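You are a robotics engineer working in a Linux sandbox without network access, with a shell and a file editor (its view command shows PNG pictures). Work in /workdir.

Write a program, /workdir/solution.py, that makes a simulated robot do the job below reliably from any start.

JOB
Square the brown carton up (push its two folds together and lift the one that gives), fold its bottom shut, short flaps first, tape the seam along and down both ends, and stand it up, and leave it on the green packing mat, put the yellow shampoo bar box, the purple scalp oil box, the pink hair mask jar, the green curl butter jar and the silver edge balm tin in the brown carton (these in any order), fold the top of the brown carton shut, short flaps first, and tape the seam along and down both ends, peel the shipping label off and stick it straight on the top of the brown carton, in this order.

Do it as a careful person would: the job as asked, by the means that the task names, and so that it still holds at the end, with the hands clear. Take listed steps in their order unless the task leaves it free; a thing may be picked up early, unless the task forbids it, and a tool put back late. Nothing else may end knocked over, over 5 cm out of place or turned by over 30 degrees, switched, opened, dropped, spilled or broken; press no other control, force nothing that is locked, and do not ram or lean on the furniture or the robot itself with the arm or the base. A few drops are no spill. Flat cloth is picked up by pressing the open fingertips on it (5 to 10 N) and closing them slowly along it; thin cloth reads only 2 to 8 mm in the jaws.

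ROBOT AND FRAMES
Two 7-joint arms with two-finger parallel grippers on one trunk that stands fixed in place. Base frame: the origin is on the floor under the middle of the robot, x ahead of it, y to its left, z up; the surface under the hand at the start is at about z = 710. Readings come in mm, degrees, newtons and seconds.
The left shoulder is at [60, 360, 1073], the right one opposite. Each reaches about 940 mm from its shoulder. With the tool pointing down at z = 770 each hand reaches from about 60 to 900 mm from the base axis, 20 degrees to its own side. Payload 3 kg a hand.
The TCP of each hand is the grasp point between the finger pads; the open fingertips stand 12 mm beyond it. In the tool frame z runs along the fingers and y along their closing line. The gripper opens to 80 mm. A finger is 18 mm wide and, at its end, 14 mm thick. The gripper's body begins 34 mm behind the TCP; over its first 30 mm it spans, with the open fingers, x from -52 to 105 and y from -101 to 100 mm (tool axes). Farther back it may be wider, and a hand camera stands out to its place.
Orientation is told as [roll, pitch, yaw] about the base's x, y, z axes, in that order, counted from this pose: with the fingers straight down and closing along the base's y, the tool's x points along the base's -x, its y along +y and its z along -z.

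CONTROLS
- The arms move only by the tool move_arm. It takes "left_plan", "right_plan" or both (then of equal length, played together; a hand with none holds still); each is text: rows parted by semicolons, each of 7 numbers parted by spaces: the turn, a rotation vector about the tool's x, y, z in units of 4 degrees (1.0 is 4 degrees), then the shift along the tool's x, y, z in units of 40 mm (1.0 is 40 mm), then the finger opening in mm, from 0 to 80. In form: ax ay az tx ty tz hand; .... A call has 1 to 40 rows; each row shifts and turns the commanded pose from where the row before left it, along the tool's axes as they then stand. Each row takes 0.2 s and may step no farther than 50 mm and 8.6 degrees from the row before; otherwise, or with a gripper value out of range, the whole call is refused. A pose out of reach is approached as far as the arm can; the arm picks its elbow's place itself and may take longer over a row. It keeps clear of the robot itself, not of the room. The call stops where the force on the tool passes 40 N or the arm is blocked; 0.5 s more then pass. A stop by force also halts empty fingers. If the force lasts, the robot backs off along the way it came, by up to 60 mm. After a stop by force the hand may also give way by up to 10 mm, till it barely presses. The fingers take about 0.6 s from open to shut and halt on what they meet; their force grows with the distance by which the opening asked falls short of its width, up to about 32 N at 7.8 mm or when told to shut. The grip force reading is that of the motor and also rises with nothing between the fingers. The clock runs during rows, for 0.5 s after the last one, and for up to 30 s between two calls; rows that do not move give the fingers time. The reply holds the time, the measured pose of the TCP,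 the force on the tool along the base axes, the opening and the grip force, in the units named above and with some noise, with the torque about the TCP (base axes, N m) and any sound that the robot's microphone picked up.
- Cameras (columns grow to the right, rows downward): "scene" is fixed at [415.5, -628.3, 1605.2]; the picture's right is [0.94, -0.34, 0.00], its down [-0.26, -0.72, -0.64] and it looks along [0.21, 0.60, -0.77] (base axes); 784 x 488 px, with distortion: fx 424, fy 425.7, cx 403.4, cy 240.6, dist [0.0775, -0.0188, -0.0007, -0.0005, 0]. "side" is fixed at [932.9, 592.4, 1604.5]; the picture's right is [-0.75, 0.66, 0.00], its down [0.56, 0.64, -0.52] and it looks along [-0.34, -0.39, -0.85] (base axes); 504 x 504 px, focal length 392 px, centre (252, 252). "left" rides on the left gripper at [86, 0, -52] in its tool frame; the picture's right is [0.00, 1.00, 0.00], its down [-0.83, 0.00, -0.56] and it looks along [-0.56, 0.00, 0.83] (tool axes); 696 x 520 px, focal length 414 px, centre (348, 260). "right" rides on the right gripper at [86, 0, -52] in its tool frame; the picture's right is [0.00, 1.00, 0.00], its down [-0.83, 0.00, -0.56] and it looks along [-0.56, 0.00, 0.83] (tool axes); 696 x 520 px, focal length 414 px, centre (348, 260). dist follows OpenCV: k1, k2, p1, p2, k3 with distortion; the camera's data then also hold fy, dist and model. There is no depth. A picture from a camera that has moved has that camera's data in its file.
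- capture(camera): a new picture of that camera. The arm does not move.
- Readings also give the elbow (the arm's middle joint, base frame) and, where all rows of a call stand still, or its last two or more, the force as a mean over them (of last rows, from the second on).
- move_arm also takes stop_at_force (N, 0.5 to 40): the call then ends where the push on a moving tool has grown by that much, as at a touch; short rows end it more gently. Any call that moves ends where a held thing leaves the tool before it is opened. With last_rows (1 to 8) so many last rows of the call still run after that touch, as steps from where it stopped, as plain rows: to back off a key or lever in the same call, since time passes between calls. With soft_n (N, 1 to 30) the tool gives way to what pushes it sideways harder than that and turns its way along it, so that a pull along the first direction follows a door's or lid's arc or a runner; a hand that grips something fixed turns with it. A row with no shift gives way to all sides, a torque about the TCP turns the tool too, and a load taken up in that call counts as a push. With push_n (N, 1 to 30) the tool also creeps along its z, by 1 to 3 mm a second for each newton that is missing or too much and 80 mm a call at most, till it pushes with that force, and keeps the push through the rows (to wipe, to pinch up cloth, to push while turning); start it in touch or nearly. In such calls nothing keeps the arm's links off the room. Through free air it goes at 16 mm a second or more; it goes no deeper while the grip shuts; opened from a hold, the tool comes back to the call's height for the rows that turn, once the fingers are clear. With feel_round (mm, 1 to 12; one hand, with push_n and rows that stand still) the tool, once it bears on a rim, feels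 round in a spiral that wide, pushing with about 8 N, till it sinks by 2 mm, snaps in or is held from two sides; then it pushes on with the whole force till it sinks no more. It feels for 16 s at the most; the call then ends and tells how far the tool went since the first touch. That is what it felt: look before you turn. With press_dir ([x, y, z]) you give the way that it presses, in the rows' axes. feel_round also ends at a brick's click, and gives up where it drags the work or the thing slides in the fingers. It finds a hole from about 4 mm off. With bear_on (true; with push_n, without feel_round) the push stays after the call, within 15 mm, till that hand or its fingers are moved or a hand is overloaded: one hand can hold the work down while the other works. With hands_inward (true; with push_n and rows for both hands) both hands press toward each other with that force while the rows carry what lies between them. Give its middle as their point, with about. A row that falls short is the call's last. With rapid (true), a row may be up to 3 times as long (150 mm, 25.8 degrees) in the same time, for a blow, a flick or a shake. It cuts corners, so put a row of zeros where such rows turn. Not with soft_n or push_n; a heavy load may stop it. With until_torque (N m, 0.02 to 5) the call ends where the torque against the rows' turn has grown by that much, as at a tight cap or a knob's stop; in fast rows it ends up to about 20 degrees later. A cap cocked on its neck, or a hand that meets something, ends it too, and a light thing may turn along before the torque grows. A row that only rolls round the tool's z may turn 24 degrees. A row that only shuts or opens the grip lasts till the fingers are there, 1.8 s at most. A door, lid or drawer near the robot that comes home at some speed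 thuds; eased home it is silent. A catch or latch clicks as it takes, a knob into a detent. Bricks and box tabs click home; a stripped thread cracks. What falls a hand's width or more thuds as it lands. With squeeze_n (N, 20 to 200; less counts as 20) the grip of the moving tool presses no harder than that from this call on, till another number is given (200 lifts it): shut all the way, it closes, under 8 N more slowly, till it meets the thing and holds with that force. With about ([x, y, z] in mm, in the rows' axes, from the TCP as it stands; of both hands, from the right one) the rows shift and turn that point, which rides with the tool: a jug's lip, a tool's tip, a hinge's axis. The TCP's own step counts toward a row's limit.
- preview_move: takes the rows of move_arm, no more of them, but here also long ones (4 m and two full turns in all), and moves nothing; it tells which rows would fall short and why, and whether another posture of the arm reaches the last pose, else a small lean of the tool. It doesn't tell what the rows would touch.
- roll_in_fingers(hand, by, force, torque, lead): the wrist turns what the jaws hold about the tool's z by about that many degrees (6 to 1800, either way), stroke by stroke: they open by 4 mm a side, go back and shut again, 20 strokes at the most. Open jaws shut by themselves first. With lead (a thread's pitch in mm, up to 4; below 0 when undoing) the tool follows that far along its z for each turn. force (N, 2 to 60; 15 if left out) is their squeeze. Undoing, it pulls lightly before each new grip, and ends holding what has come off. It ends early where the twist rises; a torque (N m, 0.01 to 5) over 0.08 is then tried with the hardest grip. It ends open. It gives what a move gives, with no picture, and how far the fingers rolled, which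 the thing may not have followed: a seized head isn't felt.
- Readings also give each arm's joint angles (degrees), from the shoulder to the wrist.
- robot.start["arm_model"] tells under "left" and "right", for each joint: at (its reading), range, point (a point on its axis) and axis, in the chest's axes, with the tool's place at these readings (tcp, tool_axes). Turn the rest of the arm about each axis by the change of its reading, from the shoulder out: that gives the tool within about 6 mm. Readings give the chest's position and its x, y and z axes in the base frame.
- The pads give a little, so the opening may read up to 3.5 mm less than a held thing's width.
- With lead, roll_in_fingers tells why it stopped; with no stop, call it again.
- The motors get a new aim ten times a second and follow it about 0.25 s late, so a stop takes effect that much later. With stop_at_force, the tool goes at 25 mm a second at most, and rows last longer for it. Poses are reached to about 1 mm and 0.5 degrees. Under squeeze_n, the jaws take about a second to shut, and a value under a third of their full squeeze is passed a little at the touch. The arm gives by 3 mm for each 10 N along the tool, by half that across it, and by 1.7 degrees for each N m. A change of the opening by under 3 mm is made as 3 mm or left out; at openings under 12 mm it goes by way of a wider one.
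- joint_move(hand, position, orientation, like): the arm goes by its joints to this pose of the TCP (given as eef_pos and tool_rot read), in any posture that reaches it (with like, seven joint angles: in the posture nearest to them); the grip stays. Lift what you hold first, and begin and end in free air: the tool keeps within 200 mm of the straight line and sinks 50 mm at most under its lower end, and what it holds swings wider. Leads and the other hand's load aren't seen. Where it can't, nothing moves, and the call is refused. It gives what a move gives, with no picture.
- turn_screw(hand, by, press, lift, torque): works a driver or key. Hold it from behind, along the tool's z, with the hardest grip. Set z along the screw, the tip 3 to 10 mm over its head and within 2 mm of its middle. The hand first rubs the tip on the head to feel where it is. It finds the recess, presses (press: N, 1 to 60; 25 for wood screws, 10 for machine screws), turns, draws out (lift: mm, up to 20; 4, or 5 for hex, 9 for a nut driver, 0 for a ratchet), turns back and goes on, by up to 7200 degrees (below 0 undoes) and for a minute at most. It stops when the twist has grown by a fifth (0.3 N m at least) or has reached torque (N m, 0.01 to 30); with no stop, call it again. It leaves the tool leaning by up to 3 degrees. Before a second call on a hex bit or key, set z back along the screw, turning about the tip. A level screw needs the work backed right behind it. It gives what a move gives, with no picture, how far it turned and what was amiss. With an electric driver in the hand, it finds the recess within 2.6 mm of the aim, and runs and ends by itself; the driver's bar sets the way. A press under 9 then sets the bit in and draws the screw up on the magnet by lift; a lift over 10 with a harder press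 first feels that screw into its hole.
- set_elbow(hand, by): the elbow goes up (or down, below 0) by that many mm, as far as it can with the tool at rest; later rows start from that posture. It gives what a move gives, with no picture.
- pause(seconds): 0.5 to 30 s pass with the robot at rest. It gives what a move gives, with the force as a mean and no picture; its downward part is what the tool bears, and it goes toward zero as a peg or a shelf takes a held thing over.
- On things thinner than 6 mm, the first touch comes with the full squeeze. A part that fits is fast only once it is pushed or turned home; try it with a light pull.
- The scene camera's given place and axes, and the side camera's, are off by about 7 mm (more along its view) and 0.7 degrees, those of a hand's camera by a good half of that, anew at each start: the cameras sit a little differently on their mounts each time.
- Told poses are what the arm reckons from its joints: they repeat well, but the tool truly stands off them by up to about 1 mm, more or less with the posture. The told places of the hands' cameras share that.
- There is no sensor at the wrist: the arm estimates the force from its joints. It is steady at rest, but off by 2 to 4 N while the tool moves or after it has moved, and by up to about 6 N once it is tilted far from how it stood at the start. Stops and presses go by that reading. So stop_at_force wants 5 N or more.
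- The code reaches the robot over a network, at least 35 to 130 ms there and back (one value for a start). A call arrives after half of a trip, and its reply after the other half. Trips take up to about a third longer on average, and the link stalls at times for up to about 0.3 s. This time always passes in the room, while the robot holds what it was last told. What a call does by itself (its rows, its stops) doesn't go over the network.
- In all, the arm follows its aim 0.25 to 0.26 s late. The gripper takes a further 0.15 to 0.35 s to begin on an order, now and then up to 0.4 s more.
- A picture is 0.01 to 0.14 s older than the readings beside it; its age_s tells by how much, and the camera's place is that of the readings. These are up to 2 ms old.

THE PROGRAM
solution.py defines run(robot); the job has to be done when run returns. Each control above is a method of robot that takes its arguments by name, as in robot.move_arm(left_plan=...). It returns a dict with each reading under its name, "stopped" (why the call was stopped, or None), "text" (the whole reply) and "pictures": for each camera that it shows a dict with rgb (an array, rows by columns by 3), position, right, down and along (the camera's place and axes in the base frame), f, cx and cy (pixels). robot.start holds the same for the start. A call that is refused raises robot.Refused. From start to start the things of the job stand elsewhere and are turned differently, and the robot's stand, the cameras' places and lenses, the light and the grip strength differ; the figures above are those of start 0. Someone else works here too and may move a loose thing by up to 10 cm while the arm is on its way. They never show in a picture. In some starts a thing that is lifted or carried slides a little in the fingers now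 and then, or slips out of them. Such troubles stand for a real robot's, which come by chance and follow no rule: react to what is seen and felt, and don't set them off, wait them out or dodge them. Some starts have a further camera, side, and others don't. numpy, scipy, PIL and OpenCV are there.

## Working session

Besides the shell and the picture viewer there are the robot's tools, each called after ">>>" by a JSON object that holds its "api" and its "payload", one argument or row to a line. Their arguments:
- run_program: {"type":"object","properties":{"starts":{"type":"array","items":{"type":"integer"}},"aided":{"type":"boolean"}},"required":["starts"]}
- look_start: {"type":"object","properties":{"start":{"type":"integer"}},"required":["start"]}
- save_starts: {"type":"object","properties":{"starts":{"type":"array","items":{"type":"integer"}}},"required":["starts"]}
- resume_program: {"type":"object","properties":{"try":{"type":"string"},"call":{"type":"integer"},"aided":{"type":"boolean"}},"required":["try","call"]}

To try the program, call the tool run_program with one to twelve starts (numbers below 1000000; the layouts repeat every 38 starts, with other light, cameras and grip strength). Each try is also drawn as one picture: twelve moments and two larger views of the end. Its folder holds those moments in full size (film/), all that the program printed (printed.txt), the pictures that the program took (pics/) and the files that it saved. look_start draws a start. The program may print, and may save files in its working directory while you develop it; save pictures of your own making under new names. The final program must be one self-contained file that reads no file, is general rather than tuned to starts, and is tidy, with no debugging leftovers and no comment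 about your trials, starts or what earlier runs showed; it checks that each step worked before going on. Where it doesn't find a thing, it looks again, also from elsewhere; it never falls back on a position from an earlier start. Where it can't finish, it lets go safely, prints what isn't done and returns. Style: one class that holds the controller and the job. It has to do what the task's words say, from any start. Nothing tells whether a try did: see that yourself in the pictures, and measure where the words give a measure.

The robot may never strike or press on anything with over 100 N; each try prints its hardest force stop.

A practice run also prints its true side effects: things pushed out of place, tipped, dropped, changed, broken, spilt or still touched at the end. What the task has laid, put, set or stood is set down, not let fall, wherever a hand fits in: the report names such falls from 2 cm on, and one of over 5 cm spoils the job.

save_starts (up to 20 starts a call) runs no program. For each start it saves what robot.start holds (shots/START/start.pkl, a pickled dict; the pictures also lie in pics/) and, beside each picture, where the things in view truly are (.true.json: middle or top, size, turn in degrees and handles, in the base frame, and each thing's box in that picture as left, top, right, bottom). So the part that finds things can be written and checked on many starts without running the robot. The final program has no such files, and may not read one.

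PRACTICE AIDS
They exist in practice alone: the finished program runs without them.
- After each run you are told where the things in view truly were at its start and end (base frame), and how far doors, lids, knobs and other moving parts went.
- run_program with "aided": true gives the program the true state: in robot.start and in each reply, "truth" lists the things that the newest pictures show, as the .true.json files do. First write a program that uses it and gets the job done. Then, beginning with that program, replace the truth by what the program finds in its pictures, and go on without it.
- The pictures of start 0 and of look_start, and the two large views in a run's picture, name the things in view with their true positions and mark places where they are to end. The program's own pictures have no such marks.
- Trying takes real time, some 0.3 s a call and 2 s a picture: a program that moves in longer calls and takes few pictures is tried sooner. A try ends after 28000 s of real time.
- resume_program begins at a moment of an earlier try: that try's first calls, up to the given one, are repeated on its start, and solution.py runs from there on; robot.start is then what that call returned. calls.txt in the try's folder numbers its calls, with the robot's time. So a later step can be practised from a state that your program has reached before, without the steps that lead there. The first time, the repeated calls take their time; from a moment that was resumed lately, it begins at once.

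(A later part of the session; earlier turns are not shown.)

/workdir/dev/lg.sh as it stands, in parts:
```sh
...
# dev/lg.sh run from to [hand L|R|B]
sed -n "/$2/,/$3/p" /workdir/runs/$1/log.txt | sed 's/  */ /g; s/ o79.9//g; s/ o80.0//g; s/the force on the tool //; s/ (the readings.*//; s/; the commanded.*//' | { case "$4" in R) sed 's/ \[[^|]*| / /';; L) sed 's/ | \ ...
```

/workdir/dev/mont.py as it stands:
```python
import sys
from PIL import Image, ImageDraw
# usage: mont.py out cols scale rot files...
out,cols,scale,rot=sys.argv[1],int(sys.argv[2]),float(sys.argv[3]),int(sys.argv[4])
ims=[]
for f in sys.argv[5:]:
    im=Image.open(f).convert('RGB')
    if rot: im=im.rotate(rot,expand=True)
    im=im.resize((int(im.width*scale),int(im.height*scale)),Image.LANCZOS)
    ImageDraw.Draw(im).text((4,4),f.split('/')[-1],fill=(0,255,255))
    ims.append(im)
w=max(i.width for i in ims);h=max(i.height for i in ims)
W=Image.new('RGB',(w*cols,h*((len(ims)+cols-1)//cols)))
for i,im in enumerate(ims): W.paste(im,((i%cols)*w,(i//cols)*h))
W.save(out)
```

>>> {"api": "run_program", "payload": {
  "starts": [11,4,6,33],
  "aided": true
}}

```text
start 11: the program ran to its end; ended at 352 s after 190 calls; force stops 0; side effects: silver edge balm tin was let fall 2 cm into its place; picture: runs/067_start11/film.png
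truly, at the start (base frame, mm): brown carton middle [722.0, 176.0, 714.0], turned -116.0 degrees; green packing mat top [710.0, 155.0, 712.0], turned -90.0 degrees; yellow shampoo bar box middle [657.0, 536.0, 725.0], turned 37.0 degrees; brown carton inside top [682.0, 196.0, 790.0], turned -116.0 degrees; purple scalp oil box middle [824.0, 467.0, 727.0], turned -113.0 degrees; pink hair mask jar middle [517.0, 131.0, 731.0], turned -83.0 degrees; green curl butter jar middle [460.0, 267.0, 731.0], turned -23.0 degrees; silver edge balm tin middle [713.0, 447.0, 724.0], turned 171.0 degrees; shipping label middle [641.0, -317.0, 785.0], turned -88.0 degrees; brown carton right bottom flap middle [566.0, 52.0, 716.0], turned to -0.0 degrees (shut 90.0, open 0.0); brown carton back bottom flap middle [576.0, 81.0, 723.0], turned to 0.0 degrees (shut 90.0, open 0.0); brown carton right wall middle [642.0, 15.0, 716.0], turned to 2.0 degrees (shut 90.0, open 0.0); brown carton back wall middle [655.0, 42.0, 723.0], turned to 178.0 degrees (shut 90.0, open 0.0); brown carton right top flap middle [718.0, -23.0, 716.0], turned to -0.0 degrees (shut 90.0, open 0.0); brown carton back top flap middle [735.0, 2.0, 723.0], turned to 0.0 degrees (shut 90.0, open 0.0); label feeder middle [667.0, -316.0, 747.0], turned -88.0 degrees
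truly, at the end (base frame, mm): brown carton middle [575.0, 96.0, 764.0], turned 87.0 degrees; green packing mat top [710.0, 155.0, 712.0], turned -90.0 degrees; yellow shampoo bar box middle [580.0, 587.0, 725.0], turned 36.0 degrees; brown carton inside top [652.0, 92.0, 720.0], turned 87.0 degrees; purple scalp oil box middle [824.0, 467.0, 727.0], turned -113.0 degrees; pink hair mask jar middle [491.0, 121.0, 731.0], turned -95.0 degrees; green curl butter jar middle [460.0, 267.0, 731.0], turned -23.0 degrees; silver edge balm tin middle [656.0, 32.0, 733.0], turned 168.0 degrees; shipping label middle [641.0, -317.0, 785.0], turned -88.0 degrees; brown carton left top flap middle [646.0, -49.0, 817.0], turned to -80.7 degrees (shut 90.0, open 0.0); brown carton left wall middle [646.0, -12.0, 764.0], turned to 87.4 degrees (shut 90.0, open 0.0); brown carton front top flap middle [568.0, 97.0, 853.0], turned to -11.4 degrees (shut 90.0, open 0.0); brown carton back top flap middle [737.0, 93.0, 852.0], turned to -12.3 degrees (shut 90.0, open 0.0); brown carton right top flap middle [659.0, 239.0, 817.0], turned to -81.5 degrees (shut 90.0, open 0.0); label feeder middle [667.0, -316.0, 747.0], turned -88.0 degrees; red tape gun middle [782.0, -168.0, 739.0], turned -4.0 degrees
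truly, parts that move: brown carton right bottom flap turns from 90 (shut) to 0 (open) degrees: -0 at the start, -0 to 148.8 on the way, 89.7 at the end; brown carton back bottom flap turns from 90 (shut) to 0 (open) degrees: 0 at the start, -2.4 to 90.3 on the way, 90 at the end; brown carton right wall turns from 90 (shut) to 0 (open) degrees: 2 at the start, 2 to 135 on the way, 87.4 at the end; brown carton back wall turns from 90 (shut) to 0 (open) degrees: 178 at the start, 45 to 178 on the way, 92.6 at the end; brown carton right top flap turns from 90 (shut) to 0 (open) degrees: -0 at the start, -142.2 to -0 on the way, -81.5 at the end; brown carton back top flap turns from 90 (shut) to 0 (open) degrees: 0 at the start, -33.9 to 2.4 on the way, -12.3 at the end; brown carton front bottom flap turns from 90 (shut) to 0 (open) degrees: 0 at the start, -1.4 to 90.3 on the way, 90 at the end; brown carton left bottom flap turns from 90 (shut) to 0 (open) degrees: 0 at the start, 0 to 153.2 on the way, 89.7 at the end
FAILED the hand missed the yellow box [('fill', 770), ('load', 943), ('load', 750)]

start 4: the program ran to its end; ended at 288 s after 148 calls; force stops 0; side effects: pk carton back top is still touched; pk carton front top is still touched; picture: runs/067_start4/film.png
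truly, at the start (base frame, mm): brown carton middle [503.0, -34.0, 715.0], turned -174.0 degrees; green packing mat top [610.0, -45.0, 712.0], turned -90.0 degrees; yellow shampoo bar box middle [499.0, 333.0, 725.0], turned -167.0 degrees; brown carton inside top [496.0, 10.0, 792.0], turned -174.0 degrees; purple scalp oil box middle [753.0, 284.0, 727.0], turned 96.0 degrees; pink hair mask jar middle [686.0, 390.0, 731.0], turned -170.0 degrees; green curl butter jar middle [460.0, 235.0, 731.0], turned -87.0 degrees; silver edge balm tin middle [615.0, 210.0, 724.0], turned -23.0 degrees; shipping label middle [511.0, -519.0, 785.0], turned -91.0 degrees; brown carton left bottom flap middle [525.0, 53.0, 722.0], turned to 0.0 degrees (shut 90.0, open 0.0); brown carton left top flap middle [541.0, -116.0, 723.0], turned to 0.0 degrees (shut 90.0, open 0.0); brown carton front bottom flap middle [494.0, 54.0, 715.0], turned to 0.0 degrees (shut 90.0, open 0.0); brown carton front top flap middle [512.0, -123.0, 715.0], turned to 0.2 degrees (shut 90.0, open 0.0); brown carton left wall middle [533.0, -31.0, 723.0], turned to 2.0 degrees (shut 90.0, open 0.0); carton leaflet middle [894.0, -138.0, 843.0], turned -98.0 degrees; red tape gun middle [598.0, -348.0, 739.0], turned 1.0 degrees
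truly, at the end (base frame, mm): brown carton middle [605.0, -175.0, 764.0], turned 179.0 degrees; yellow shampoo bar box middle [499.0, 333.0, 725.0], turned -167.0 degrees; purple scalp oil box middle [753.0, 284.0, 727.0], turned 96.0 degrees; pink hair mask jar middle [686.0, 390.0, 731.0], turned -170.0 degrees; green curl butter jar middle [460.0, 235.0, 731.0], turned -87.0 degrees; silver edge balm tin middle [615.0, 210.0, 724.0], turned -23.0 degrees; shipping label middle [511.0, -519.0, 785.0], turned -91.0 degrees; brown carton front top flap middle [605.0, -175.0, 853.0], turned to 0.2 degrees (shut 90.0, open 0.0); brown carton back top flap middle [602.0, -22.0, 853.0], turned to 0.3 degrees (shut 90.0, open 0.0); brown carton right top flap middle [496.0, -96.0, 849.0], turned to 0.0 degrees (shut 90.0, open 0.0); brown carton left top flap middle [710.0, -101.0, 849.0], turned to 0.2 degrees (shut 90.0, open 0.0); brown carton back wall middle [602.0, -22.0, 764.0], turned to 92.6 degrees (shut 90.0, open 0.0); brown carton left wall middle [710.0, -101.0, 764.0], turned to 87.4 degrees (shut 90.0, open 0.0); brown carton right wall middle [496.0, -96.0, 764.0], turned to 87.4 degrees (shut 90.0, open 0.0); brown carton front bottom flap middle [606.0, -137.0, 714.0], turned to 90.2 degrees (shut 90.0, open 0.0); brown carton left bottom flap middle [672.0, -102.0, 718.0], turned to 89.8 degrees (shut 90.0, open 0.0)
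truly, parts that move: brown carton left bottom flap turns from 90 (shut) to 0 (open) degrees: 0 at the start, 0 to 153.8 on the way, 89.8 at the end; brown carton left top flap turns from 90 (shut) to 0 (open) degrees: 0 at the start, 0 to 0.5 on the way, 0.2 at the end; brown carton front bottom flap turns from 90 (shut) to 0 (open) degrees: 0 at the start, -1.3 to 90.3 on the way, 90.2 at the end; brown carton front top flap turns from 90 (shut) to 0 (open) degrees: 0.2 at the start, -2.5 to 1.4 on the way, 0.2 at the end; brown carton left wall turns from 90 (shut) to 0 (open) degrees: 2 at the start, 2 to 135 on the way, 87.4 at the end; brown carton back top flap turns from 90 (shut) to 0 (open) degrees: 0 at the start, 0 to 2.3 on the way, 0.3 at the end; brown carton back bottom flap turns from 90 (shut) to 0 (open) degrees: 0 at the start, -2.5 to 90.3 on the way, 90.2 at the end; brown carton back wall turns from 90 (shut) to 0 (open) degrees: 178 at the start, 45 to 178 on the way, 92.6 at the end
FAILED a hand did not get where it was sent (out of reach) [('open_wide', 668), ('swivel', 467), ('go', 267)]

start 6: the program ran to its end; ended at 731 s after 368 calls; force stops 1, the hardest at 40 N; side effects: pk label is still touched; picture: runs/067_start6/film.png
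truly, at the start (base frame, mm): brown carton middle [487.0, -74.0, 714.0], turned 135.0 degrees; green packing mat top [610.0, 5.0, 712.0], turned -90.0 degrees; yellow shampoo bar box middle [410.0, 311.0, 725.0], turned -150.0 degrees; brown carton inside top [517.0, -43.0, 791.0], turned 135.0 degrees; purple scalp oil box middle [760.0, 350.0, 727.0], turned -71.0 degrees; pink hair mask jar middle [713.0, 249.0, 731.0], turned -4.0 degrees; green curl butter jar middle [621.0, 450.0, 731.0], turned -30.0 degrees; silver edge balm tin middle [534.0, 427.0, 724.0], turned -2.0 degrees; shipping label middle [503.0, -446.0, 785.0], turned -79.0 degrees; red tape gun middle [566.0, -275.0, 739.0], turned -1.0 degrees; brown carton left bottom flap middle [568.0, -36.0, 722.0], turned to 0.0 degrees (shut 90.0, open 0.0); brown carton left wall middle [508.0, -95.0, 721.0], turned to 2.0 degrees (shut 90.0, open 0.0); brown carton left top flap middle [447.0, -155.0, 720.0], turned to 0.0 degrees (shut 90.0, open 0.0); brown carton front bottom flap middle [550.0, -12.0, 715.0], turned to 0.0 degrees (shut 90.0, open 0.0); carton leaflet middle [890.0, 8.0, 843.0], turned -83.0 degrees; brown carton front top flap middle [424.0, -137.0, 713.0], turned to 0.1 degrees (shut 90.0, open 0.0)
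truly, at the end (base frame, mm): brown carton middle [594.0, -144.0, 764.0], turned -175.0 degrees; green packing mat top [610.0, 5.0, 712.0], turned -90.0 degrees; shipping label middle [586.0, -100.0, 817.0], turned -85.0 degrees; brown carton left top flap middle [653.0, -63.0, 811.0], turned to 89.9 degrees (shut 90.0, open 0.0); brown carton front top flap middle [591.0, -106.0, 815.0], turned to 90.2 degrees (shut 90.0, open 0.0); brown carton back top flap middle [578.0, -29.0, 815.0], turned to 90.1 degrees (shut 90.0, open 0.0); brown carton left wall middle [691.0, -59.0, 764.0], turned to 87.4 degrees (shut 90.0, open 0.0); brown carton right top flap middle [516.0, -72.0, 811.0], turned to 89.9 degrees (shut 90.0, open 0.0); brown carton back wall middle [575.0, 9.0, 764.0], turned to 92.6 degrees (shut 90.0, open 0.0); brown carton right wall middle [478.0, -76.0, 764.0], turned to 87.4 degrees (shut 90.0, open 0.0); red tape gun middle [572.0, -287.0, 739.0], turned -2.0 degrees; carton leaflet middle [920.0, 28.0, 843.0], turned -84.0 degrees; label feeder middle [529.0, -441.0, 747.0], turned -79.0 degrees
truly, parts that move: brown carton left bottom flap turns from 90 (shut) to 0 (open) degrees: 0 at the start, 0 to 155.2 on the way, 89.7 at the end; brown carton left wall turns from 90 (shut) to 0 (open) degrees: 2 at the start, 2 to 135 on the way, 87.4 at the end; brown carton left top flap turns from 90 (shut) to 0 (open) degrees: 0 at the start, -133.4 to 132.2 on the way, 89.9 at the end; brown carton front bottom flap turns from 90 (shut) to 0 (open) degrees: 0 at the start, -1.3 to 90.3 on the way, 90 at the end; brown carton front top flap turns from 90 (shut) to 0 (open) degrees: 0.1 at the start, -34.3 to 90.6 on the way, 90.2 at the end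; brown carton back bottom flap turns from 90 (shut) to 0 (open) degrees: 0 at the start, -2.4 to 90.3 on the way, 90 at the end; brown carton right bottom flap turns from 90 (shut) to 0 (open) degrees: -0 at the start, -0.1 to 152.5 on the way, 89.7 at the end; brown carton back wall turns from 90 (shut) to 0 (open) degrees: 178 at the start, 45 to 178 on the way, 92.6 at the end
FAILED a hand did not get where it was sent (out of reach) [('stick_label', 814), ('go', 267)]

start 33: the program ran to its end; ended at 161 s after 92 calls; force stops 0; side effects: none; picture: runs/067_start33/film.png
truly, at the start (base frame, mm): brown carton middle [477.0, 107.0, 714.0], turned -6.0 degrees; green packing mat top [610.0, 55.0, 712.0], turned -90.0 degrees; yellow shampoo bar box middle [570.0, 358.0, 725.0], turned -139.0 degrees; brown carton inside top [473.0, 62.0, 790.0], turned -6.0 degrees; purple scalp oil box middle [697.0, 382.0, 727.0], turned -116.0 degrees; pink hair mask jar middle [443.0, 322.0, 731.0], turned -14.0 degrees; green curl butter jar middle [604.0, 497.0, 731.0], turned 114.0 degrees; silver edge balm tin middle [510.0, 449.0, 724.0], turned 84.0 degrees; shipping label middle [491.0, -393.0, 785.0], turned -111.0 degrees; brown carton left bottom flap middle [439.0, 25.0, 720.0], turned to 0.0 degrees (shut 90.0, open 0.0); brown carton front bottom flap middle [468.0, 18.0, 714.0], turned to 0.0 degrees (shut 90.0, open 0.0); brown carton left top flap middle [455.0, 194.0, 720.0], turned to 0.0 degrees (shut 90.0, open 0.0); brown carton front top flap middle [485.0, 195.0, 714.0], turned to 0.0 degrees (shut 90.0, open 0.0); brown carton left wall middle [447.0, 109.0, 720.0], turned to 2.0 degrees (shut 90.0, open 0.0);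 brown carton back top flap middle [635.0, 181.0, 723.0], turned to 0.0 degrees (shut 90.0, open 0.0); brown carton back bottom flap middle [618.0, 4.0, 723.0], turned to 0.0 degrees (shut 90.0, open 0.0)
truly, at the end (base frame, mm): brown carton middle [597.0, -103.0, 838.0], turned 0.0 degrees; green packing mat top [610.0, 55.0, 712.0], turned -90.0 degrees; yellow shampoo bar box middle [570.0, 358.0, 725.0], turned -139.0 degrees; purple scalp oil box middle [697.0, 382.0, 727.0], turned -116.0 degrees; pink hair mask jar middle [443.0, 322.0, 731.0], turned -14.0 degrees; green curl butter jar middle [604.0, 497.0, 731.0], turned 114.0 degrees; silver edge balm tin middle [510.0, 449.0, 724.0], turned 84.0 degrees; shipping label middle [491.0, -393.0, 785.0], turned -111.0 degrees; red tape gun middle [683.0, -247.0, 739.0], turned 7.0 degrees; brown carton front top flap middle [597.0, -101.0, 750.0], turned to 1.8 degrees (shut 90.0, open 0.0); label feeder middle [516.0, -403.0, 747.0], turned -111.0 degrees; brown carton back bottom flap middle [602.0, 21.0, 913.0], turned to 51.3 degrees (shut 90.0, open 0.0); brown carton front bottom flap middle [596.0, -73.0, 913.0], turned to 51.3 degrees (shut 90.0, open 0.0); brown carton right top flap middle [706.0, -25.0, 754.0], turned to -0.0 degrees (shut 90.0, open 0.0); brown carton right wall middle [706.0, -25.0, 838.0], turned to 87.4 degrees (shut 90.0, open 0.0); brown carton back wall middle [602.0, 51.0, 838.0], turned to 92.6 degrees (shut 90.0, open 0.0)
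truly, parts that move: brown carton left bottom flap turns from 90 (shut) to 0 (open) degrees: 0 at the start, 0 to 152 on the way, 89.1 at the end; brown carton front bottom flap turns from 90 (shut) to 0 (open) degrees: 0 at the start, -1.3 to 90.3 on the way, 51.3 at the end; brown carton left top flap turns from 90 (shut) to 0 (open) degrees: 0 at the start, 0 to 0.4 on the way, 0.4 at the end; brown carton front top flap turns from 90 (shut) to 0 (open) degrees: 0 at the start, 0 to 1.8 on the way, 1.8 at the end; brown carton left wall turns from 90 (shut) to 0 (open) degrees: 2 at the start, 2 to 135 on the way, 87.4 at the end; brown carton back top flap turns from 90 (shut) to 0 (open) degrees: 0 at the start, 0 to 0.6 on the way, -0 at the end; brown carton back bottom flap turns from 90 (shut) to 0 (open) degrees: 0 at the start, -2.5 to 90.3 on the way, 51.3 at the end; brown carton back wall turns from 90 (shut) to 0 (open) degrees: 178 at the start, 45 to 178 on the way, 92.6 at the end
FAILED a hand did not get where it was sent (stopped in row 3 (right hand): the held thing left the tool; the commanded pose is now the measured one) [('tape_seam', 573), ('take_gun', 531)]
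```

```bash
cd /workdir && for s in 4 6 33; do echo "== $s"; tail -n 7 runs/067_start$s/log.txt | sed 's/  */ /g' | cut -c1-330; done; echo; grep -n "MOVED\|^IN" runs/067_start11/log.txt; grep -h "tape_seam\|bear_on\|take_gun\|put_gun" runs/067_start11/log.txt | sed 's/  */ /g; s/ \[[^|]*| / /' | cut -c1-150; sed -n 812,815p solution.py
```

```text
== 4
LOOK open [600,-104] 90.0 off [0,0] 0 C[523,-107,764] y90 t90 lw=87 rw=87
 282 pinch_longs:456 [678,-50,946] F[0,0,1] M0.13 o49.9 | [524,-159,945] F[0,0,-1] M0.15 o49.9 C[523,-107,764] y90 t90 lw=87 rw=87 
 283 pinch_longs:457 [677,-51,878] F[0,-2,0] M0.11 o49.9 | [524,-160,876] F[0,0,0] M-0.04 o49.9 C[523,-107,764] y90 t90 lw=87 rw=87 
 284 pinch_longs:458 [677,-50,878] F[0,-2,0] M0.02 o3.2 | [524,-160,876] F[0,0,0] M0.0 o3.2 C[524,-108,764] y90 t90 lw=87 rw=87 
 288 swivel:467 [550,-21,878] F[1,0,1] M0.13 o3.5 | [656,-177,876] F[-1,-2,0] M-0.09 o3.2 C[605,-175,764] y179 t90 lw=87 rw=87 left hand out of reach, approached as far as the arm can: row 12 (row 12: the arm would meet the other arm; short by 5.0 mm and 3.0 degrees)
 q [33,27,5,112,-4,41,38] [26,28,-9,111,7,42,-167]
FAILED a hand did not get where it was sent (out of reach)
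== 6
 724 bear_down:286 [627,-84,832] F[-6,6,19] M-0.15 o7.8 | [540,-104,845] F[-1,-2,-4] M-0.04 o0.3 C[594,-144,764] y-175 t90 btf=90 ftf=90 lbf=90 ltf=90 lw=87 rtf=90 rw=87 LAB[592,-99,831] y-85 t0 
 725 bear_down:286 [627,-84,832] F[-4,4,16] M-0.14 o7.8 | [540,-104,845] F[-1,-2,-3] M-0.03 o0.3 C[594,-144,764] y-175 t90 btf=90 ftf=90 lbf=90 ltf=90 lw=87 rtf=90 rw=87 LAB[592,-99,831] y-85 t0 
 727 stick_label:812 [627,-84,832] F[-4,4,16] M-0.14 o7.8 | [545,-103,852] F[-2,-2,0] M-0.44 o16.3 C[594,-144,764] y-175 t90 btf=90 ftf=90 lbf=90 ltf=90 lw=87 rtf=90 rw=87 LAB[592,-99,831] y-85 t0 
 729 stick_label:813 [627,-84,832] F[-4,3,15] M-0.17 o7.8 | [512,-106,852] F[-1,-1,-1] M-0.27 o16.3 C[594,-144,764] y-175 t90 btf=90 ftf=90 lbf=90 ltf=90 lw=87 rtf=90 rw=87 LAB[586,-100,817] y-85 t0 
 730 stick_label:814 [627,-84,832] F[-4,4,16] M-0.15 o7.8 | [518,-154,875] F[-2,-1,-1] M-0.38 o16.3 C[594,-144,764] y-175 t90 btf=90 ftf=90 lbf=90 ltf=90 lw=87 rtf=90 LAB[586,-100,817] y-85 t0 right hand out of reach, approached as far as the arm can: row 2 (row 2: joint 6, 7 at its end (1 is at the shoulder); short by 12.0 mm a
 q [24,45,13,93,34,36,-95] [-99,-29,132,155,9,-33,119]
FAILED a hand did not get where it was sent (out of reach)
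== 33
 154 see_gun:931 [570,211,1030] F[1,0,0] M0.14 o80.1 | [616,-238,985] F[-1,-1,0] M-0.02 o79.5 C[597,-103,838] y0 t90 bbf=51 fbf=51 ftf=2 lbf=89 rbf=90 
 156 take_gun:528 [570,211,1030] F[1,1,0] M0.02 o80.1 | [627,-253,808] F[0,1,0] M-0.02 o49.5 C[597,-103,838] y0 t90 bbf=51 fbf=51 ftf=2 rbf=90 rw=87 
 158 take_gun:529 [570,211,1030] F[0,1,0] M-0.05 o80.1 | [646,-255,740] F[1,-1,0] M0.12 o49.5 C[597,-103,838] y0 t90 bbf=51 fbf=51 ftf=2 
 160 take_gun:530 [570,211,1030] F[0,1,0] M-0.04 o80.1 | [646,-255,740] F[1,-1,0] M0.14 o21.9 C[597,-103,838] y0 t90 bbf=51 fbf=51 ftf=2 
 161 take_gun:531 [570,211,1030] F[0,1,0] M-0.05 o80.1 | [646,-255,780] F[-1,0,-1] M-0.18 o0.0 C[597,-103,838] y0 t90 bbf=51 fbf=51 ftf=2 rw=87 stopped in row 3 (right hand): the held thing left the tool; the commanded pose is now the measured one
 q [-24,-2,36,128,19,52,-88] [29,36,-14,124,30,6,-9]
FAILED a hand did not get where it was sent (stopped in row 3 (right hand): the held thing left the tool; the commanded pose is now the measured one)

30:MOVED pink hair mask jar [513,130,731] [503,130,731] 0
50:MOVED pink hair mask jar [503,130,731] [491,121,731] 0
159:MOVED silver edge balm tin [656,34,755] [656,32,733] 0
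163:IN [('silver tin', '[-64,-8,21]', 0)]
169:MOVED yellow shampoo bar box [657,536,725] [633,551,725] 0
171:MOVED yellow shampoo bar box [633,551,725] [580,587,725] 0
 139 take_gun:528 [717,-155,805] F[-2,2,-1] M-0.27 o50.0 C[655,-4,838] y-9 t90 bbf=51 fbf=51 ftf=2 rw=87 
 141 take_gun:529 [736,-175,740] F[-3,1,-1] M-0.22 o50.0 C[655,-4,838] y-9 t90 bbf=51 ftf=2 rw=87 
 143 take_gun:530 [737,-175,743] F[-3,2,3] M-0.41 o25.0 C[655,-4,838] y-9 t90 bbf=51 ftf=2 rw=87 
 144 take_gun:531 [735,-176,780] F[-1,0,-5] M0.02 o22.0 C[655,-4,838] y-9 t90 bbf=51 fbf=51 ftf=2 rw=87 G[777,-162,773] t16 
 148 tape_seam:574 [736,-175,931] F[-2,1,-4] M0.0 o22.0 C[655,-4,838] y-9 t90 bbf=51 fbf=51 lbf=90 lw=87 rbf=89 G[778,-160,930] t1 
 157 tape_seam:576 [837,47,1032] F[2,1,-6] M0.12 o22.0 C[656,-9,838] y-8 t90 bbf=90 fbf=90 lbf=90 lw=87 G[854,45,992] t91 
 158 bear_on_wall:559 [827,48,1027] F[2,1,-4] M0.21 o22.0 C[656,-9,838] y-8 t90 bbf=90 fbf=90 lbf=90 lw=87 G[844,46,986] t91 
 160 bear_on_wall:562 [820,49,1027] F[6,1,-5] M-0.25 o22.0 C[656,-9,838] y-8 t90 bbf=90 fbf=90 lbf=90 lw=87 G[837,47,987] t91 
 161 bear_on_wall:562 [817,50,1027] F[7,1,-6] M-0.45 o22.0 C[656,-9,838] y-8 t90 bbf=90 fbf=90 lbf=90 lw=87 G[836,48,987] t91 
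 162 bear_on_wall:562 [814,50,1027] F[6,2,-5] M-0.58 o22.3 C[656,-9,838] y-8 t90 bbf=90 fbf=90 lbf=90 lw=87 G[833,48,987] t91 heard: rip
 165 tape_seam:579 [798,53,1089] F[1,1,-6] M0.23 o22.0 C[656,-9,838] y-8 t90 bbf=90 fbf=90 lbf=90 lw=87 G[815,51,1048] t91 
 166 tape_seam:582 [796,52,1086] F[2,2,2] M0.3 o22.0 C[656,-9,838] y-8 t90 bbf=90 fbf=90 lbf=90 lw=87 G[813,51,1044] t91 heard: snap, rip
 169 tape_seam:587 [703,67,1086] F[2,1,7] M0.2 o22.0 C[656,-9,838] y-8 t90 bbf=90 fbf=90 lbf=90 lw=87 G[720,66,1044] t91 heard: rip, rip
 175 tape_seam:588 [704,68,1085] F[2,1,7] M0.35 o22.0 C[656,-9,838] y-8 t90 bbf=90 fbf=90 lbf=90 rbf=90 rw=87 G[720,66,1043] t91 
 180 tape_seam:589 [506,99,1069] F[2,0,0] M-0.56 o22.1 C[656,-9,838] y-8 t90 bbf=90 lbf=90 lw=87 rbf=90 rw=87 G[544,93,1046] t90 heard: rip, rip, rip,
 182 tape_seam:590 [506,98,1069] F[0,-2,1] M-0.55 o22.2 C[656,-9,838] y-8 t90 bbf=90 fbf=90 lbf=90 rbf=90 rw=87 G[544,90,1046] t89 
 190 tape_seam:592 [417,113,1022] F[0,2,-6] M0.15 o22.0 C[656,-9,838] y-8 t90 bbf=90 fbf=90 lbf=90 rbf=90 rw=87 G[461,105,1013] t89 heard: rip
 192 bear_on_wall:559 [406,115,998] F[1,1,-5] M0.1 o22.0 C[656,-9,838] y-8 t90 bbf=90 fbf=90 lbf=90 rbf=90 rw=87 G[450,107,992] t89 
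 193 bear_on_wall:562 [414,114,998] F[-3,2,-7] M0.37 o22.0 C[656,-9,838] y-8 t90 bbf=90 fbf=90 lbf=90 rbf=90 rw=87 G[458,106,991] t89 
 194 bear_on_wall:562 [417,113,998] F[-3,2,-6] M0.46 o22.6 C[656,-9,838] y-8 t90 bbf=90 fbf=90 lbf=90 rbf=90 rw=87 G[461,105,990] t89 
 195 bear_on_wall:562 [420,113,998] F[-4,2,-6] M0.51 o23.0 C[656,-9,838] y-8 t90 bbf=90 fbf=90 lbf=90 rbf=90 rw=87 G[464,104,989] t90 
 196 bear_on_wall:562 [423,112,997] F[-4,2,-5] M0.71 o23.4 C[656,-9,838] y-8 t90 bbf=90 fbf=90 lbf=90 rbf=90 rw=87 G[466,103,987] t90 
 197 bear_on_wall:562 [426,112,997] F[-4,3,-6] M0.7 o23.9 C[656,-9,838] y-8 t90 bbf=90 fbf=90 lbf=90 rbf=90 rw=87 G[469,103,986] t90 
 198 bear_on_wall:562 [429,111,997] F[-4,4,-6] M0.67 o24.4 C[656,-9,838] y-8 t90 bbf=90 fbf=90 lbf=90 rbf=90 rw=87 G[472,102,984] t90 
 199 bear_on_wall:562 [432,111,998] F[-4,3,-6] M0.63 o25.0 C[656,-9,838] y-8 t90 bbf=90 fbf=90 lbf=90 rbf=90 rw=87 G[475,101,984] t90 heard: rip
 200 tape_seam:594 [434,110,965] F[-3,2,-6] M0.63 o25.4 C[656,-9,838] y-8 t90 bbf=90 fbf=90 lbf=90 rbf=90 rw=87 G[477,101,950] t90 
 202 tape_seam:599 [416,113,1012] F[1,1,-6] M0.06 o25.1 C[656,-9,838] y-8 t90 bbf=90 fbf=90 lbf=90 rbf=90 rw=87 G[456,104,989] t90 
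 206 tape_seam:600 [542,-93,1100] F[1,2,-5] M0.26 o22.2 C[656,-9,838] y-8 t90 bbf=90 fbf=90 lbf=90 rbf=90 rw=87 G[573,-99,1064] t88 heard: snap
 210 put_gun_back:537 [737,-174,770] F[-2,1,-5] M0.01 o22.0 C[656,-9,838] y-8 t90 bbf=90 ftf=2 rw=87 G[783,-160,765] t11 
 212 put_gun_back:538 [737,-174,749] F[-1,0,-5] M-0.15 o22.0 C[656,-9,838] y-8 t90 bbf=90 ftf=2 rw=87 G[783,-160,745] t11 stopped in row 6 (right hand
 214 put_gun_back:539 [737,-174,749] F[-1,0,-1] M-0.4 o50.0 C[656,-9,838] y-8 t90 bbf=90 ftf=2 rw=87 
 215 put_gun_back:540 [737,-177,859] F[-2,2,0] M-0.33 o50.0 C[656,-9,838] y-8 t90 bbf=90 fbf=90 ftf=2 rbf=90 rw=87 
        self.go(right=lower_tip(top, -37, 20, 16, 45), jaws={'right': 16}, step=4, rest=2)
        self.go(right=[lower_tip(top, x, z, 16, 45) for x, z in ((-55, 19), (-70, 21))], step=6)
        self.go(right=[top @ shift(0, y, z) @ inv(top) @ self.aim['right'] for y, z in ((-60, 25), (-200, 170))])
        for x in (0, -38):
```

```bash
cd /workdir && ls runs/067_start11/ | grep "png" | tr '\n' ' '; for s in 4 6; do echo; echo == $s; grep -h "tape_seam\|bear_on" runs/067_start$s/log.txt | sed 's/  */ /g; s/ \[[^|]*| / /; s/C\[[^G]*//' | cut -c1-150; done; python dev/mont.py v/m.png 3 0.7 180 runs/067_start11/*bottom-shut*.png runs/067_start4/*bottom-shut_left.png runs/067_start6/*bottom-shut_left.png runs/067_start6/*top-shut_left.png
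```

```text
001_survey_left.png 002_survey_right.png 003_survey_left.png 004_survey_right.png 005_flat_left.png 006_flat_right.png 007_flat_left.png 008_flat_right.png 009_lying_left.png 010_lying_right.png 011_tube_left.png 012_tube_right.png 013_tube_left.png 014_tube_right.png 015_tube_left.png 016_tube_right.png 017_bottom-roof_left.png 018_bottom-roof_right.png 019_gun_right.png 020_bottom-shut_left.png 021_bottom-shut_right.png 022_open_left.png 023_open_right.png 024_open_left.png 025_open_right.png 026_wide_left.png 027_wide_right.png 028_silver-tin_left.png 029_inside_left.png 030_wide_left.png 031_wide_right.png 032_yellow-box_left.png 033_failed_scene.png 034_failed_side.png film.png 
== 4
 162 tape_seam:574 [558,-366,929] F[-1,-3,-5] M0.22 o22.1 G[598,-348,930] t0 
 173 tape_seam:576 [771,-97,1031] F[0,0,-6] M0.33 o21.9 G[788,-97,991] t91 
 174 bear_on_wall:559 [761,-97,1026] F[1,1,-5] M0.29 o21.9 G[778,-98,986] t90 
 176 bear_on_wall:562 [752,-96,1026] F[4,2,-4] M0.01 o22.1 G[770,-97,986] t90 
 177 bear_on_wall:562 [750,-96,1026] F[5,-1,-5] M-0.25 o22.1 G[768,-97,987] t90 
 178 bear_on_wall:562 [747,-97,1027] F[6,1,-4] M-0.38 o22.1 G[766,-98,987] t90 heard: rip
 181 tape_seam:579 [730,-96,1088] F[1,0,-4] M0.36 o22.1 G[748,-97,1048] t90 heard: rip
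 182 tape_seam:582 [728,-96,1084] F[2,0,2] M0.47 o22.1 G[746,-97,1044] t90 heard: rip
 186 tape_seam:587 [635,-96,1084] F[4,1,6] M0.43 o21.9 G[652,-97,1044] t90 heard: rip, rip
 191 tape_seam:588 [635,-96,1084] F[3,1,8] M0.56 o21.9 G[652,-97,1043] t90 
 197 tape_seam:589 [436,-95,1069] F[3,-1,2] M-0.38 o22.1 G[474,-96,1046] t90 heard: rip, rip, rip, rip, rip
 198 tape_seam:590 [435,-96,1069] F[0,-2,3] M-0.08 o22.1 G[473,-98,1047] t89 
 206 tape_seam:592 [346,-95,1022] F[2,1,-4] M0.38 o21.9 G[389,-96,1013] t90 heard: rip
 208 bear_on_wall:559 [334,-95,998] F[2,0,-5] M0.34 o21.9 G[378,-96,993] t90 
 209 bear_on_wall:562 [342,-95,998] F[-2,0,-5] M0.78 o22.1 G[386,-97,991] t90 heard: rip
 211 tape_seam:594 [344,-95,965] F[-2,2,-4] M0.88 o22.3 G[388,-96,958] t90 heard: rip
 212 tape_seam:598 [373,-95,992] F[-2,0,-6] M0.85 o22.3 G[414,-96,976] t90 
 213 tape_seam:598 [380,-94,997] F[-2,-1,-5] M0.84 o22.3 G[421,-96,979] t90 
 214 tape_seam:598 [388,-95,1002] F[-3,0,-5] M0.66 o22.3 G[427,-96,982] t90 heard: snap
 216 tape_seam:599 [368,-94,1027] F[1,0,-6] M0.44 o22.3 G[407,-96,1006] t90 
 219 tape_seam:600 [470,-286,1100] F[0,0,-5] M0.41 o22.1 G[500,-287,1067] t90 

== 6
 182 tape_seam:574 [527,-292,929] F[2,0,-5] M0.41 o22.0 G[567,-275,930] t0 
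 192 tape_seam:576 [769,-74,1029] F[0,-1,-6] M-0.12 o22.0 G[786,-76,988] t90 
 193 bear_on_wall:559 [759,-73,1025] F[-2,-1,-6] M-0.08 o22.0 G[777,-75,984] t90 
 195 bear_on_wall:562 [751,-74,1025] F[1,-1,-6] M-0.52 o22.0 G[769,-76,984] t90 
 196 bear_on_wall:562 [748,-73,1024] F[2,0,-6] M-0.76 o22.1 G[766,-75,984] t90 
 197 bear_on_wall:562 [745,-74,1025] F[2,0,-8] M-0.76 o22.3 G[764,-75,985] t90 heard: rip
 200 tape_seam:579 [730,-73,1087] F[-1,-1,-6] M-0.03 o22.0 G[747,-75,1046] t90 
 202 tape_seam:582 [728,-74,1085] F[1,-1,5] M0.03 o22.0 G[745,-75,1043] t90 heard: snap, rip
 205 tape_seam:587 [634,-74,1085] F[1,-1,4] M0.02 o22.0 G[651,-75,1043] t90 heard: rip, rip
 210 tape_seam:588 [634,-74,1085] F[0,-1,5] M0.17 o22.0 G[651,-75,1043] t90 
 216 tape_seam:589 [434,-74,1070] F[0,0,0] M-0.67 o22.0 G[471,-76,1047] t90 heard: rip, rip, rip
 218 tape_seam:590 [434,-74,1070] F[0,0,0] M-0.54 o22.0 G[471,-77,1047] t89 
 226 tape_seam:592 [343,-74,1023] F[-3,-1,-6] M-0.06 o22.0 G[387,-77,1014] t90 heard: rip
 227 bear_on_wall:559 [331,-74,999] F[-2,1,-5] M0.03 o22.0 G[375,-76,993] t90 
 229 bear_on_wall:562 [339,-74,998] F[-5,-1,-4] M0.33 o22.0 G[383,-76,992] t90 
 230 bear_on_wall:562 [343,-74,998] F[-5,0,-4] M0.47 o22.6 G[387,-77,990] t90 
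 231 bear_on_wall:562 [346,-74,999] F[-6,0,-4] M0.43 o22.9 G[390,-77,989] t90 
 232 bear_on_wall:562 [348,-74,999] F[-6,0,-5] M0.5 o23.3 G[392,-77,989] t90 
 233 bear_on_wall:562 [352,-74,998] F[-7,0,-5] M0.55 o23.8 G[395,-77,987] t90 heard: rip
 235 tape_seam:594 [354,-74,966] F[-4,0,-5] M0.39 o24.2 G[397,-77,953] t90 
 237 tape_seam:599 [341,-74,1012] F[0,1,-5] M0.18 o24.0 G[382,-77,992] t90 
 240 tape_seam:600 [470,-264,1101] F[-3,0,-6] M0.02 o22.1 G[500,-267,1066] t89 heard: snap
 617 tape_seam:574 [530,-293,928] F[-2,-1,-4] M-0.01 o22.0 G[571,-277,929] t0 
 626 tape_seam:576 [754,-53,954] F[-2,-2,-6] M-0.09 o22.0 G[771,-54,913] t90 
 628 bear_on_wall:559 [744,-53,948] F[-2,0,-5] M-0.12 o22.0 G[762,-54,907] t90 
 629 bear_on_wall:562 [736,-54,950] F[1,0,-5] M-0.52 o22.0 G[754,-55,908] t90 
 630 bear_on_wall:562 [734,-55,949] F[3,-1,-4] M-0.74 o22.0 G[752,-55,908] t90 heard: rip
 634 tape_seam:579 [715,-56,1012] F[-1,-2,-4] M-0.1 o22.0 G[732,-56,970] t90 
 635 tape_seam:582 [714,-56,1011] F[0,-2,10] M-0.07 o22.0 G[731,-56,970] t90 heard: snap, rip
 636 tape_seam:582 [714,-56,1011] F[0,-2,6] M0.0 o22.0 G[731,-56,970] t90 
 640 tape_seam:587 [621,-63,1011] F[-2,0,3] M-0.09 o22.0 G[638,-63,970] t90 heard: rip, rip, rip
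 646 tape_seam:588 [621,-63,1011] F[-2,0,4] M-0.01 o22.0 G[638,-63,969] t90 
 651 tape_seam:589 [418,-77,996] F[1,1,0] M-0.57 o22.0 G[457,-76,972] t90 heard: rip, rip, rip, rip
 653 tape_seam:590 [419,-78,996] F[0,0,0] M-0.66 o22.0 G[457,-78,972] t89 
 660 tape_seam:592 [328,-83,948] F[-1,-1,-6] M0.06 o22.0 G[372,-82,939] t89 
 661 bear_on_wall:559 [316,-84,924] F[-1,-1,-6] M0.05 o22.0 G[360,-83,918] t89 
 663 bear_on_wall:562 [324,-84,924] F[-4,0,-6] M0.3 o22.0 G[369,-83,918] t89 
 664 bear_on_wall:562 [327,-84,923] F[-4,1,-7] M0.42 o22.3 G[371,-83,916] t89 
 665 bear_on_wall:562 [330,-83,924] F[-5,0,-7] M0.38 o22.7 G[374,-82,915] t89 
 666 bear_on_wall:562 [333,-83,924] F[-6,-1,-5] M0.56 o23.2 G[377,-83,914] t90 
 667 bear_on_wall:562 [336,-83,924] F[-6,-1,-6] M0.36 o23.6 G[380,-83,913] t90 heard: rip
 669 tape_seam:594 [338,-83,892] F[-5,-1,-5] M0.45 o24.0 G[382,-83,880] t90 heard: rip
 671 tape_seam:599 [326,-83,938] F[-3,-2,-6] M-0.07 o23.9 G[367,-84,918] t89 
 674 tape_seam:600 [455,-267,1028] F[-2,1,-6] M-0.03 o22.1 G[486,-268,993] t88 heard: snap
```

View /workdir/v/m.png

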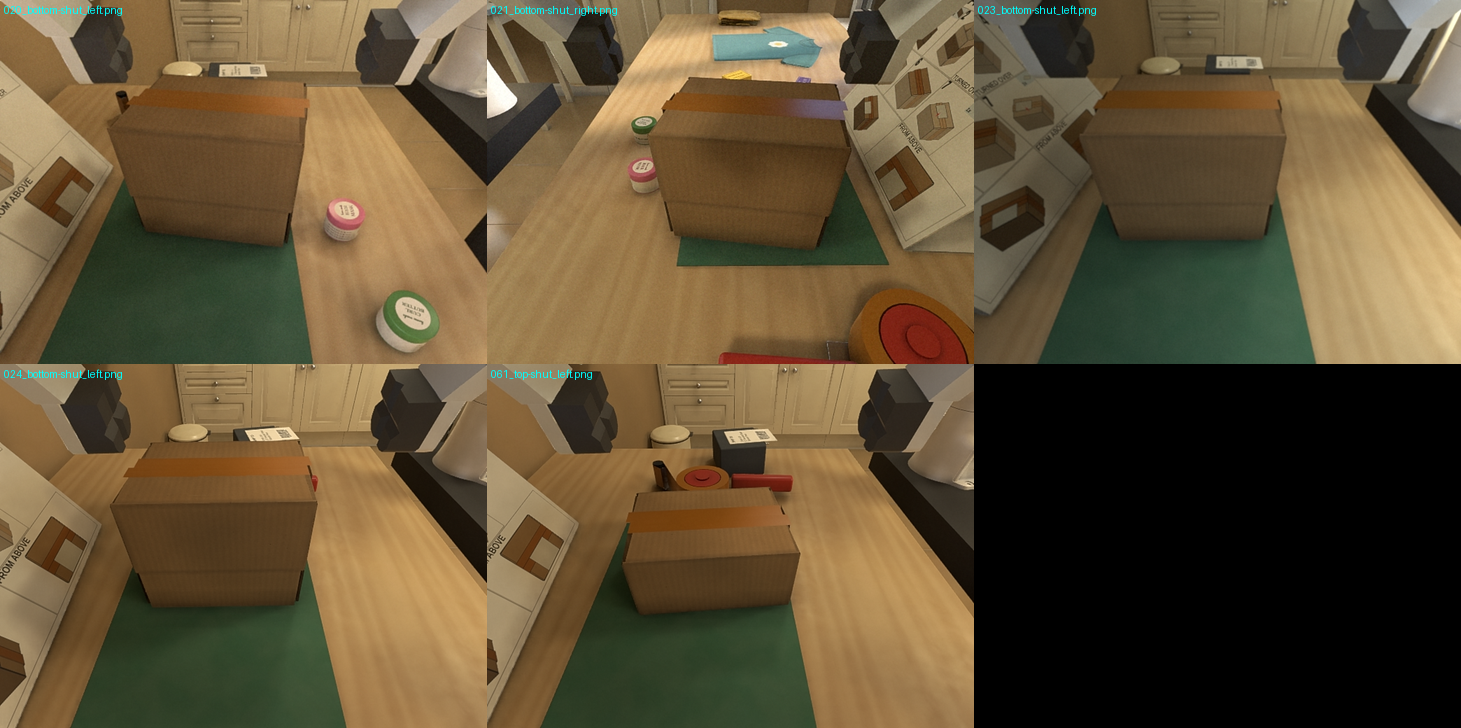

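```bash
cd /workdir && python - <<'E'
import cv2,glob,numpy as np
rows=[]
for s in (11,4,6):
    fs=sorted(glob.glob(f'runs/067_start{s}/*_open_*.png'))[:2]
    rows.append(np.hstack([cv2.rotate(cv2.imread(f),cv2.ROTATE_180)[100:380,170:530] for f in fs]))
cv2.imwrite('v/m.png',np.hstack(rows[:2]+[rows[2]])[:, :])
im=np.vstack(rows); cv2.imwrite('v/m.png',im)
E
```

```text
(no output)
```

View /workdir/v/m.png

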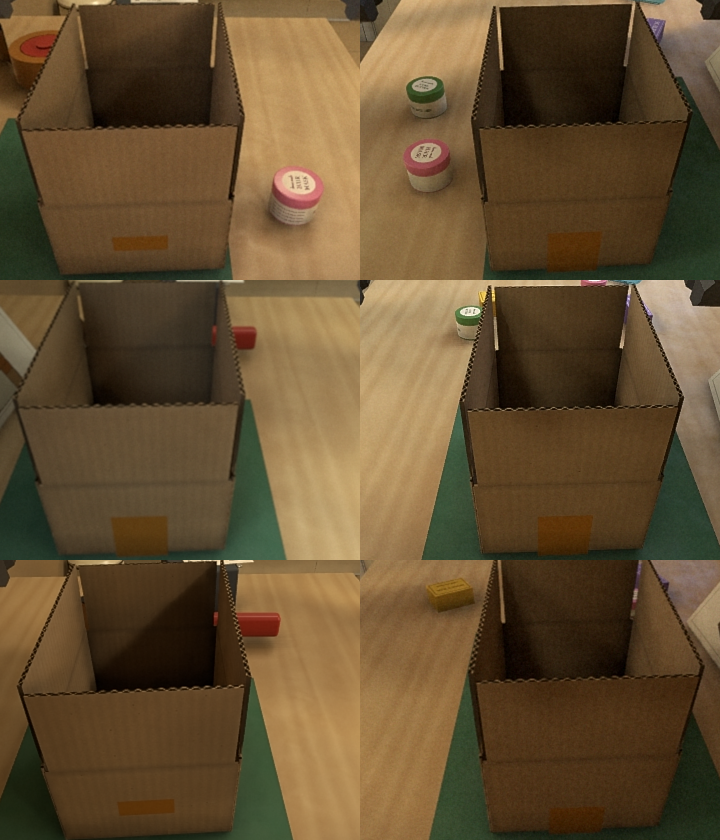

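```bash
cd /workdir && cat dev/e49.py; grep -n "" runs/067_start11/calls.txt | sed -n 70,80p | cut -c1-140; grep "LOOK bottom roof" runs/067_start11/log.txt
```

```text
def run(robot):
    s = Aided(robot); s.label = shift(641, -317, 785) @ rz(2); s.carton = on_mat(673.5, 76, -18)
    t = s.known['red tape gun']; s.gun = shift(*t['centre'][:2], 739) @ rz(t['yaw'])
    H = shift(-38, -17, 0) @ DOWN; G = H @ ry(-17)
    grip = s.gun @ H @ rx(16) @ ry(-16)
    def rep(tag):
        t = s.known['red tape gun']
        print(tag, s.opening('right'), 'M %.2f F %.1f' % ((s.moment('right') - M0) @ seam[:3, 1], (s.force('right') - F0) @ seam[:3, 0]), 'G', r1(apply(inv(s.tool('right')), t['centre']), 1), t['tilt'], len(s.sounds))
    seam = s.carton @ shift(0, 0, CREASE['bottom']) @ rz(180); M0 = F0 = 0
    def gun(u, z, lean=0.0): return seam @ shift(u, 0, z) @ GUN_UPRIGHT @ rz(lean) @ shift(*-GUN_ROLLER) @ G
    def press_near(z): return seam @ shift(89, 0, z) @ ry(25) @ shift(-9, 0, 12) @ rz(180) @ DOWN
    s.go(right=grip @ shift(0, 0, -70), jaws={'right': 50}); s.go(right=grip, step=20)
    s.go(jaws={'right': 0}, rest=4); rep('shut')
    s.go(right=raised(grip, 40), step=15); rep('up')
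    s.go(press_near(80), raised(s.gun @ G, 190), jaws={'left': 36}, step=30); rep('top'); s.shot('right', 'held')
    s.bear_down('left', press_near, -3, 19, step=12)
    s.go(right=[shift(0, -220, 0) @ gun(-135, 0), gun(-135, -40)], step=25); s.shot('right', 'held')
    s.go(right=gun(-126, -45), step=8, rest=2); M0 = s.moment('right'); F0 = s.force('right'); rep('free')
    for u in np.arange(-120, -100, 2.0):
        s.go(right=gun(u, -45), step=4, rest=2); rep(u)
    s.shot('right', 'held')
70:70 131.6 s move_arm
71:71 133.2 s move_arm
72:72 134.0 s joint_move
73:73 134.1 s capture
74:74 134.1 s capture
75:75 137.2 s move_arm
76:76 137.5 s capture
77:77 139.2 s move_arm
78:78 140.6 s move_arm
79:79 142.7 s move_arm
80:80 144.0 s move_arm
LOOK bottom roof [670,72] -9.0 off [-1,-3] 0 C[655,-4,838] y-9 t90 bbf=51 fbf=51 ftf=2 lbf=90 lw=87 rbf=89 rw=87
```

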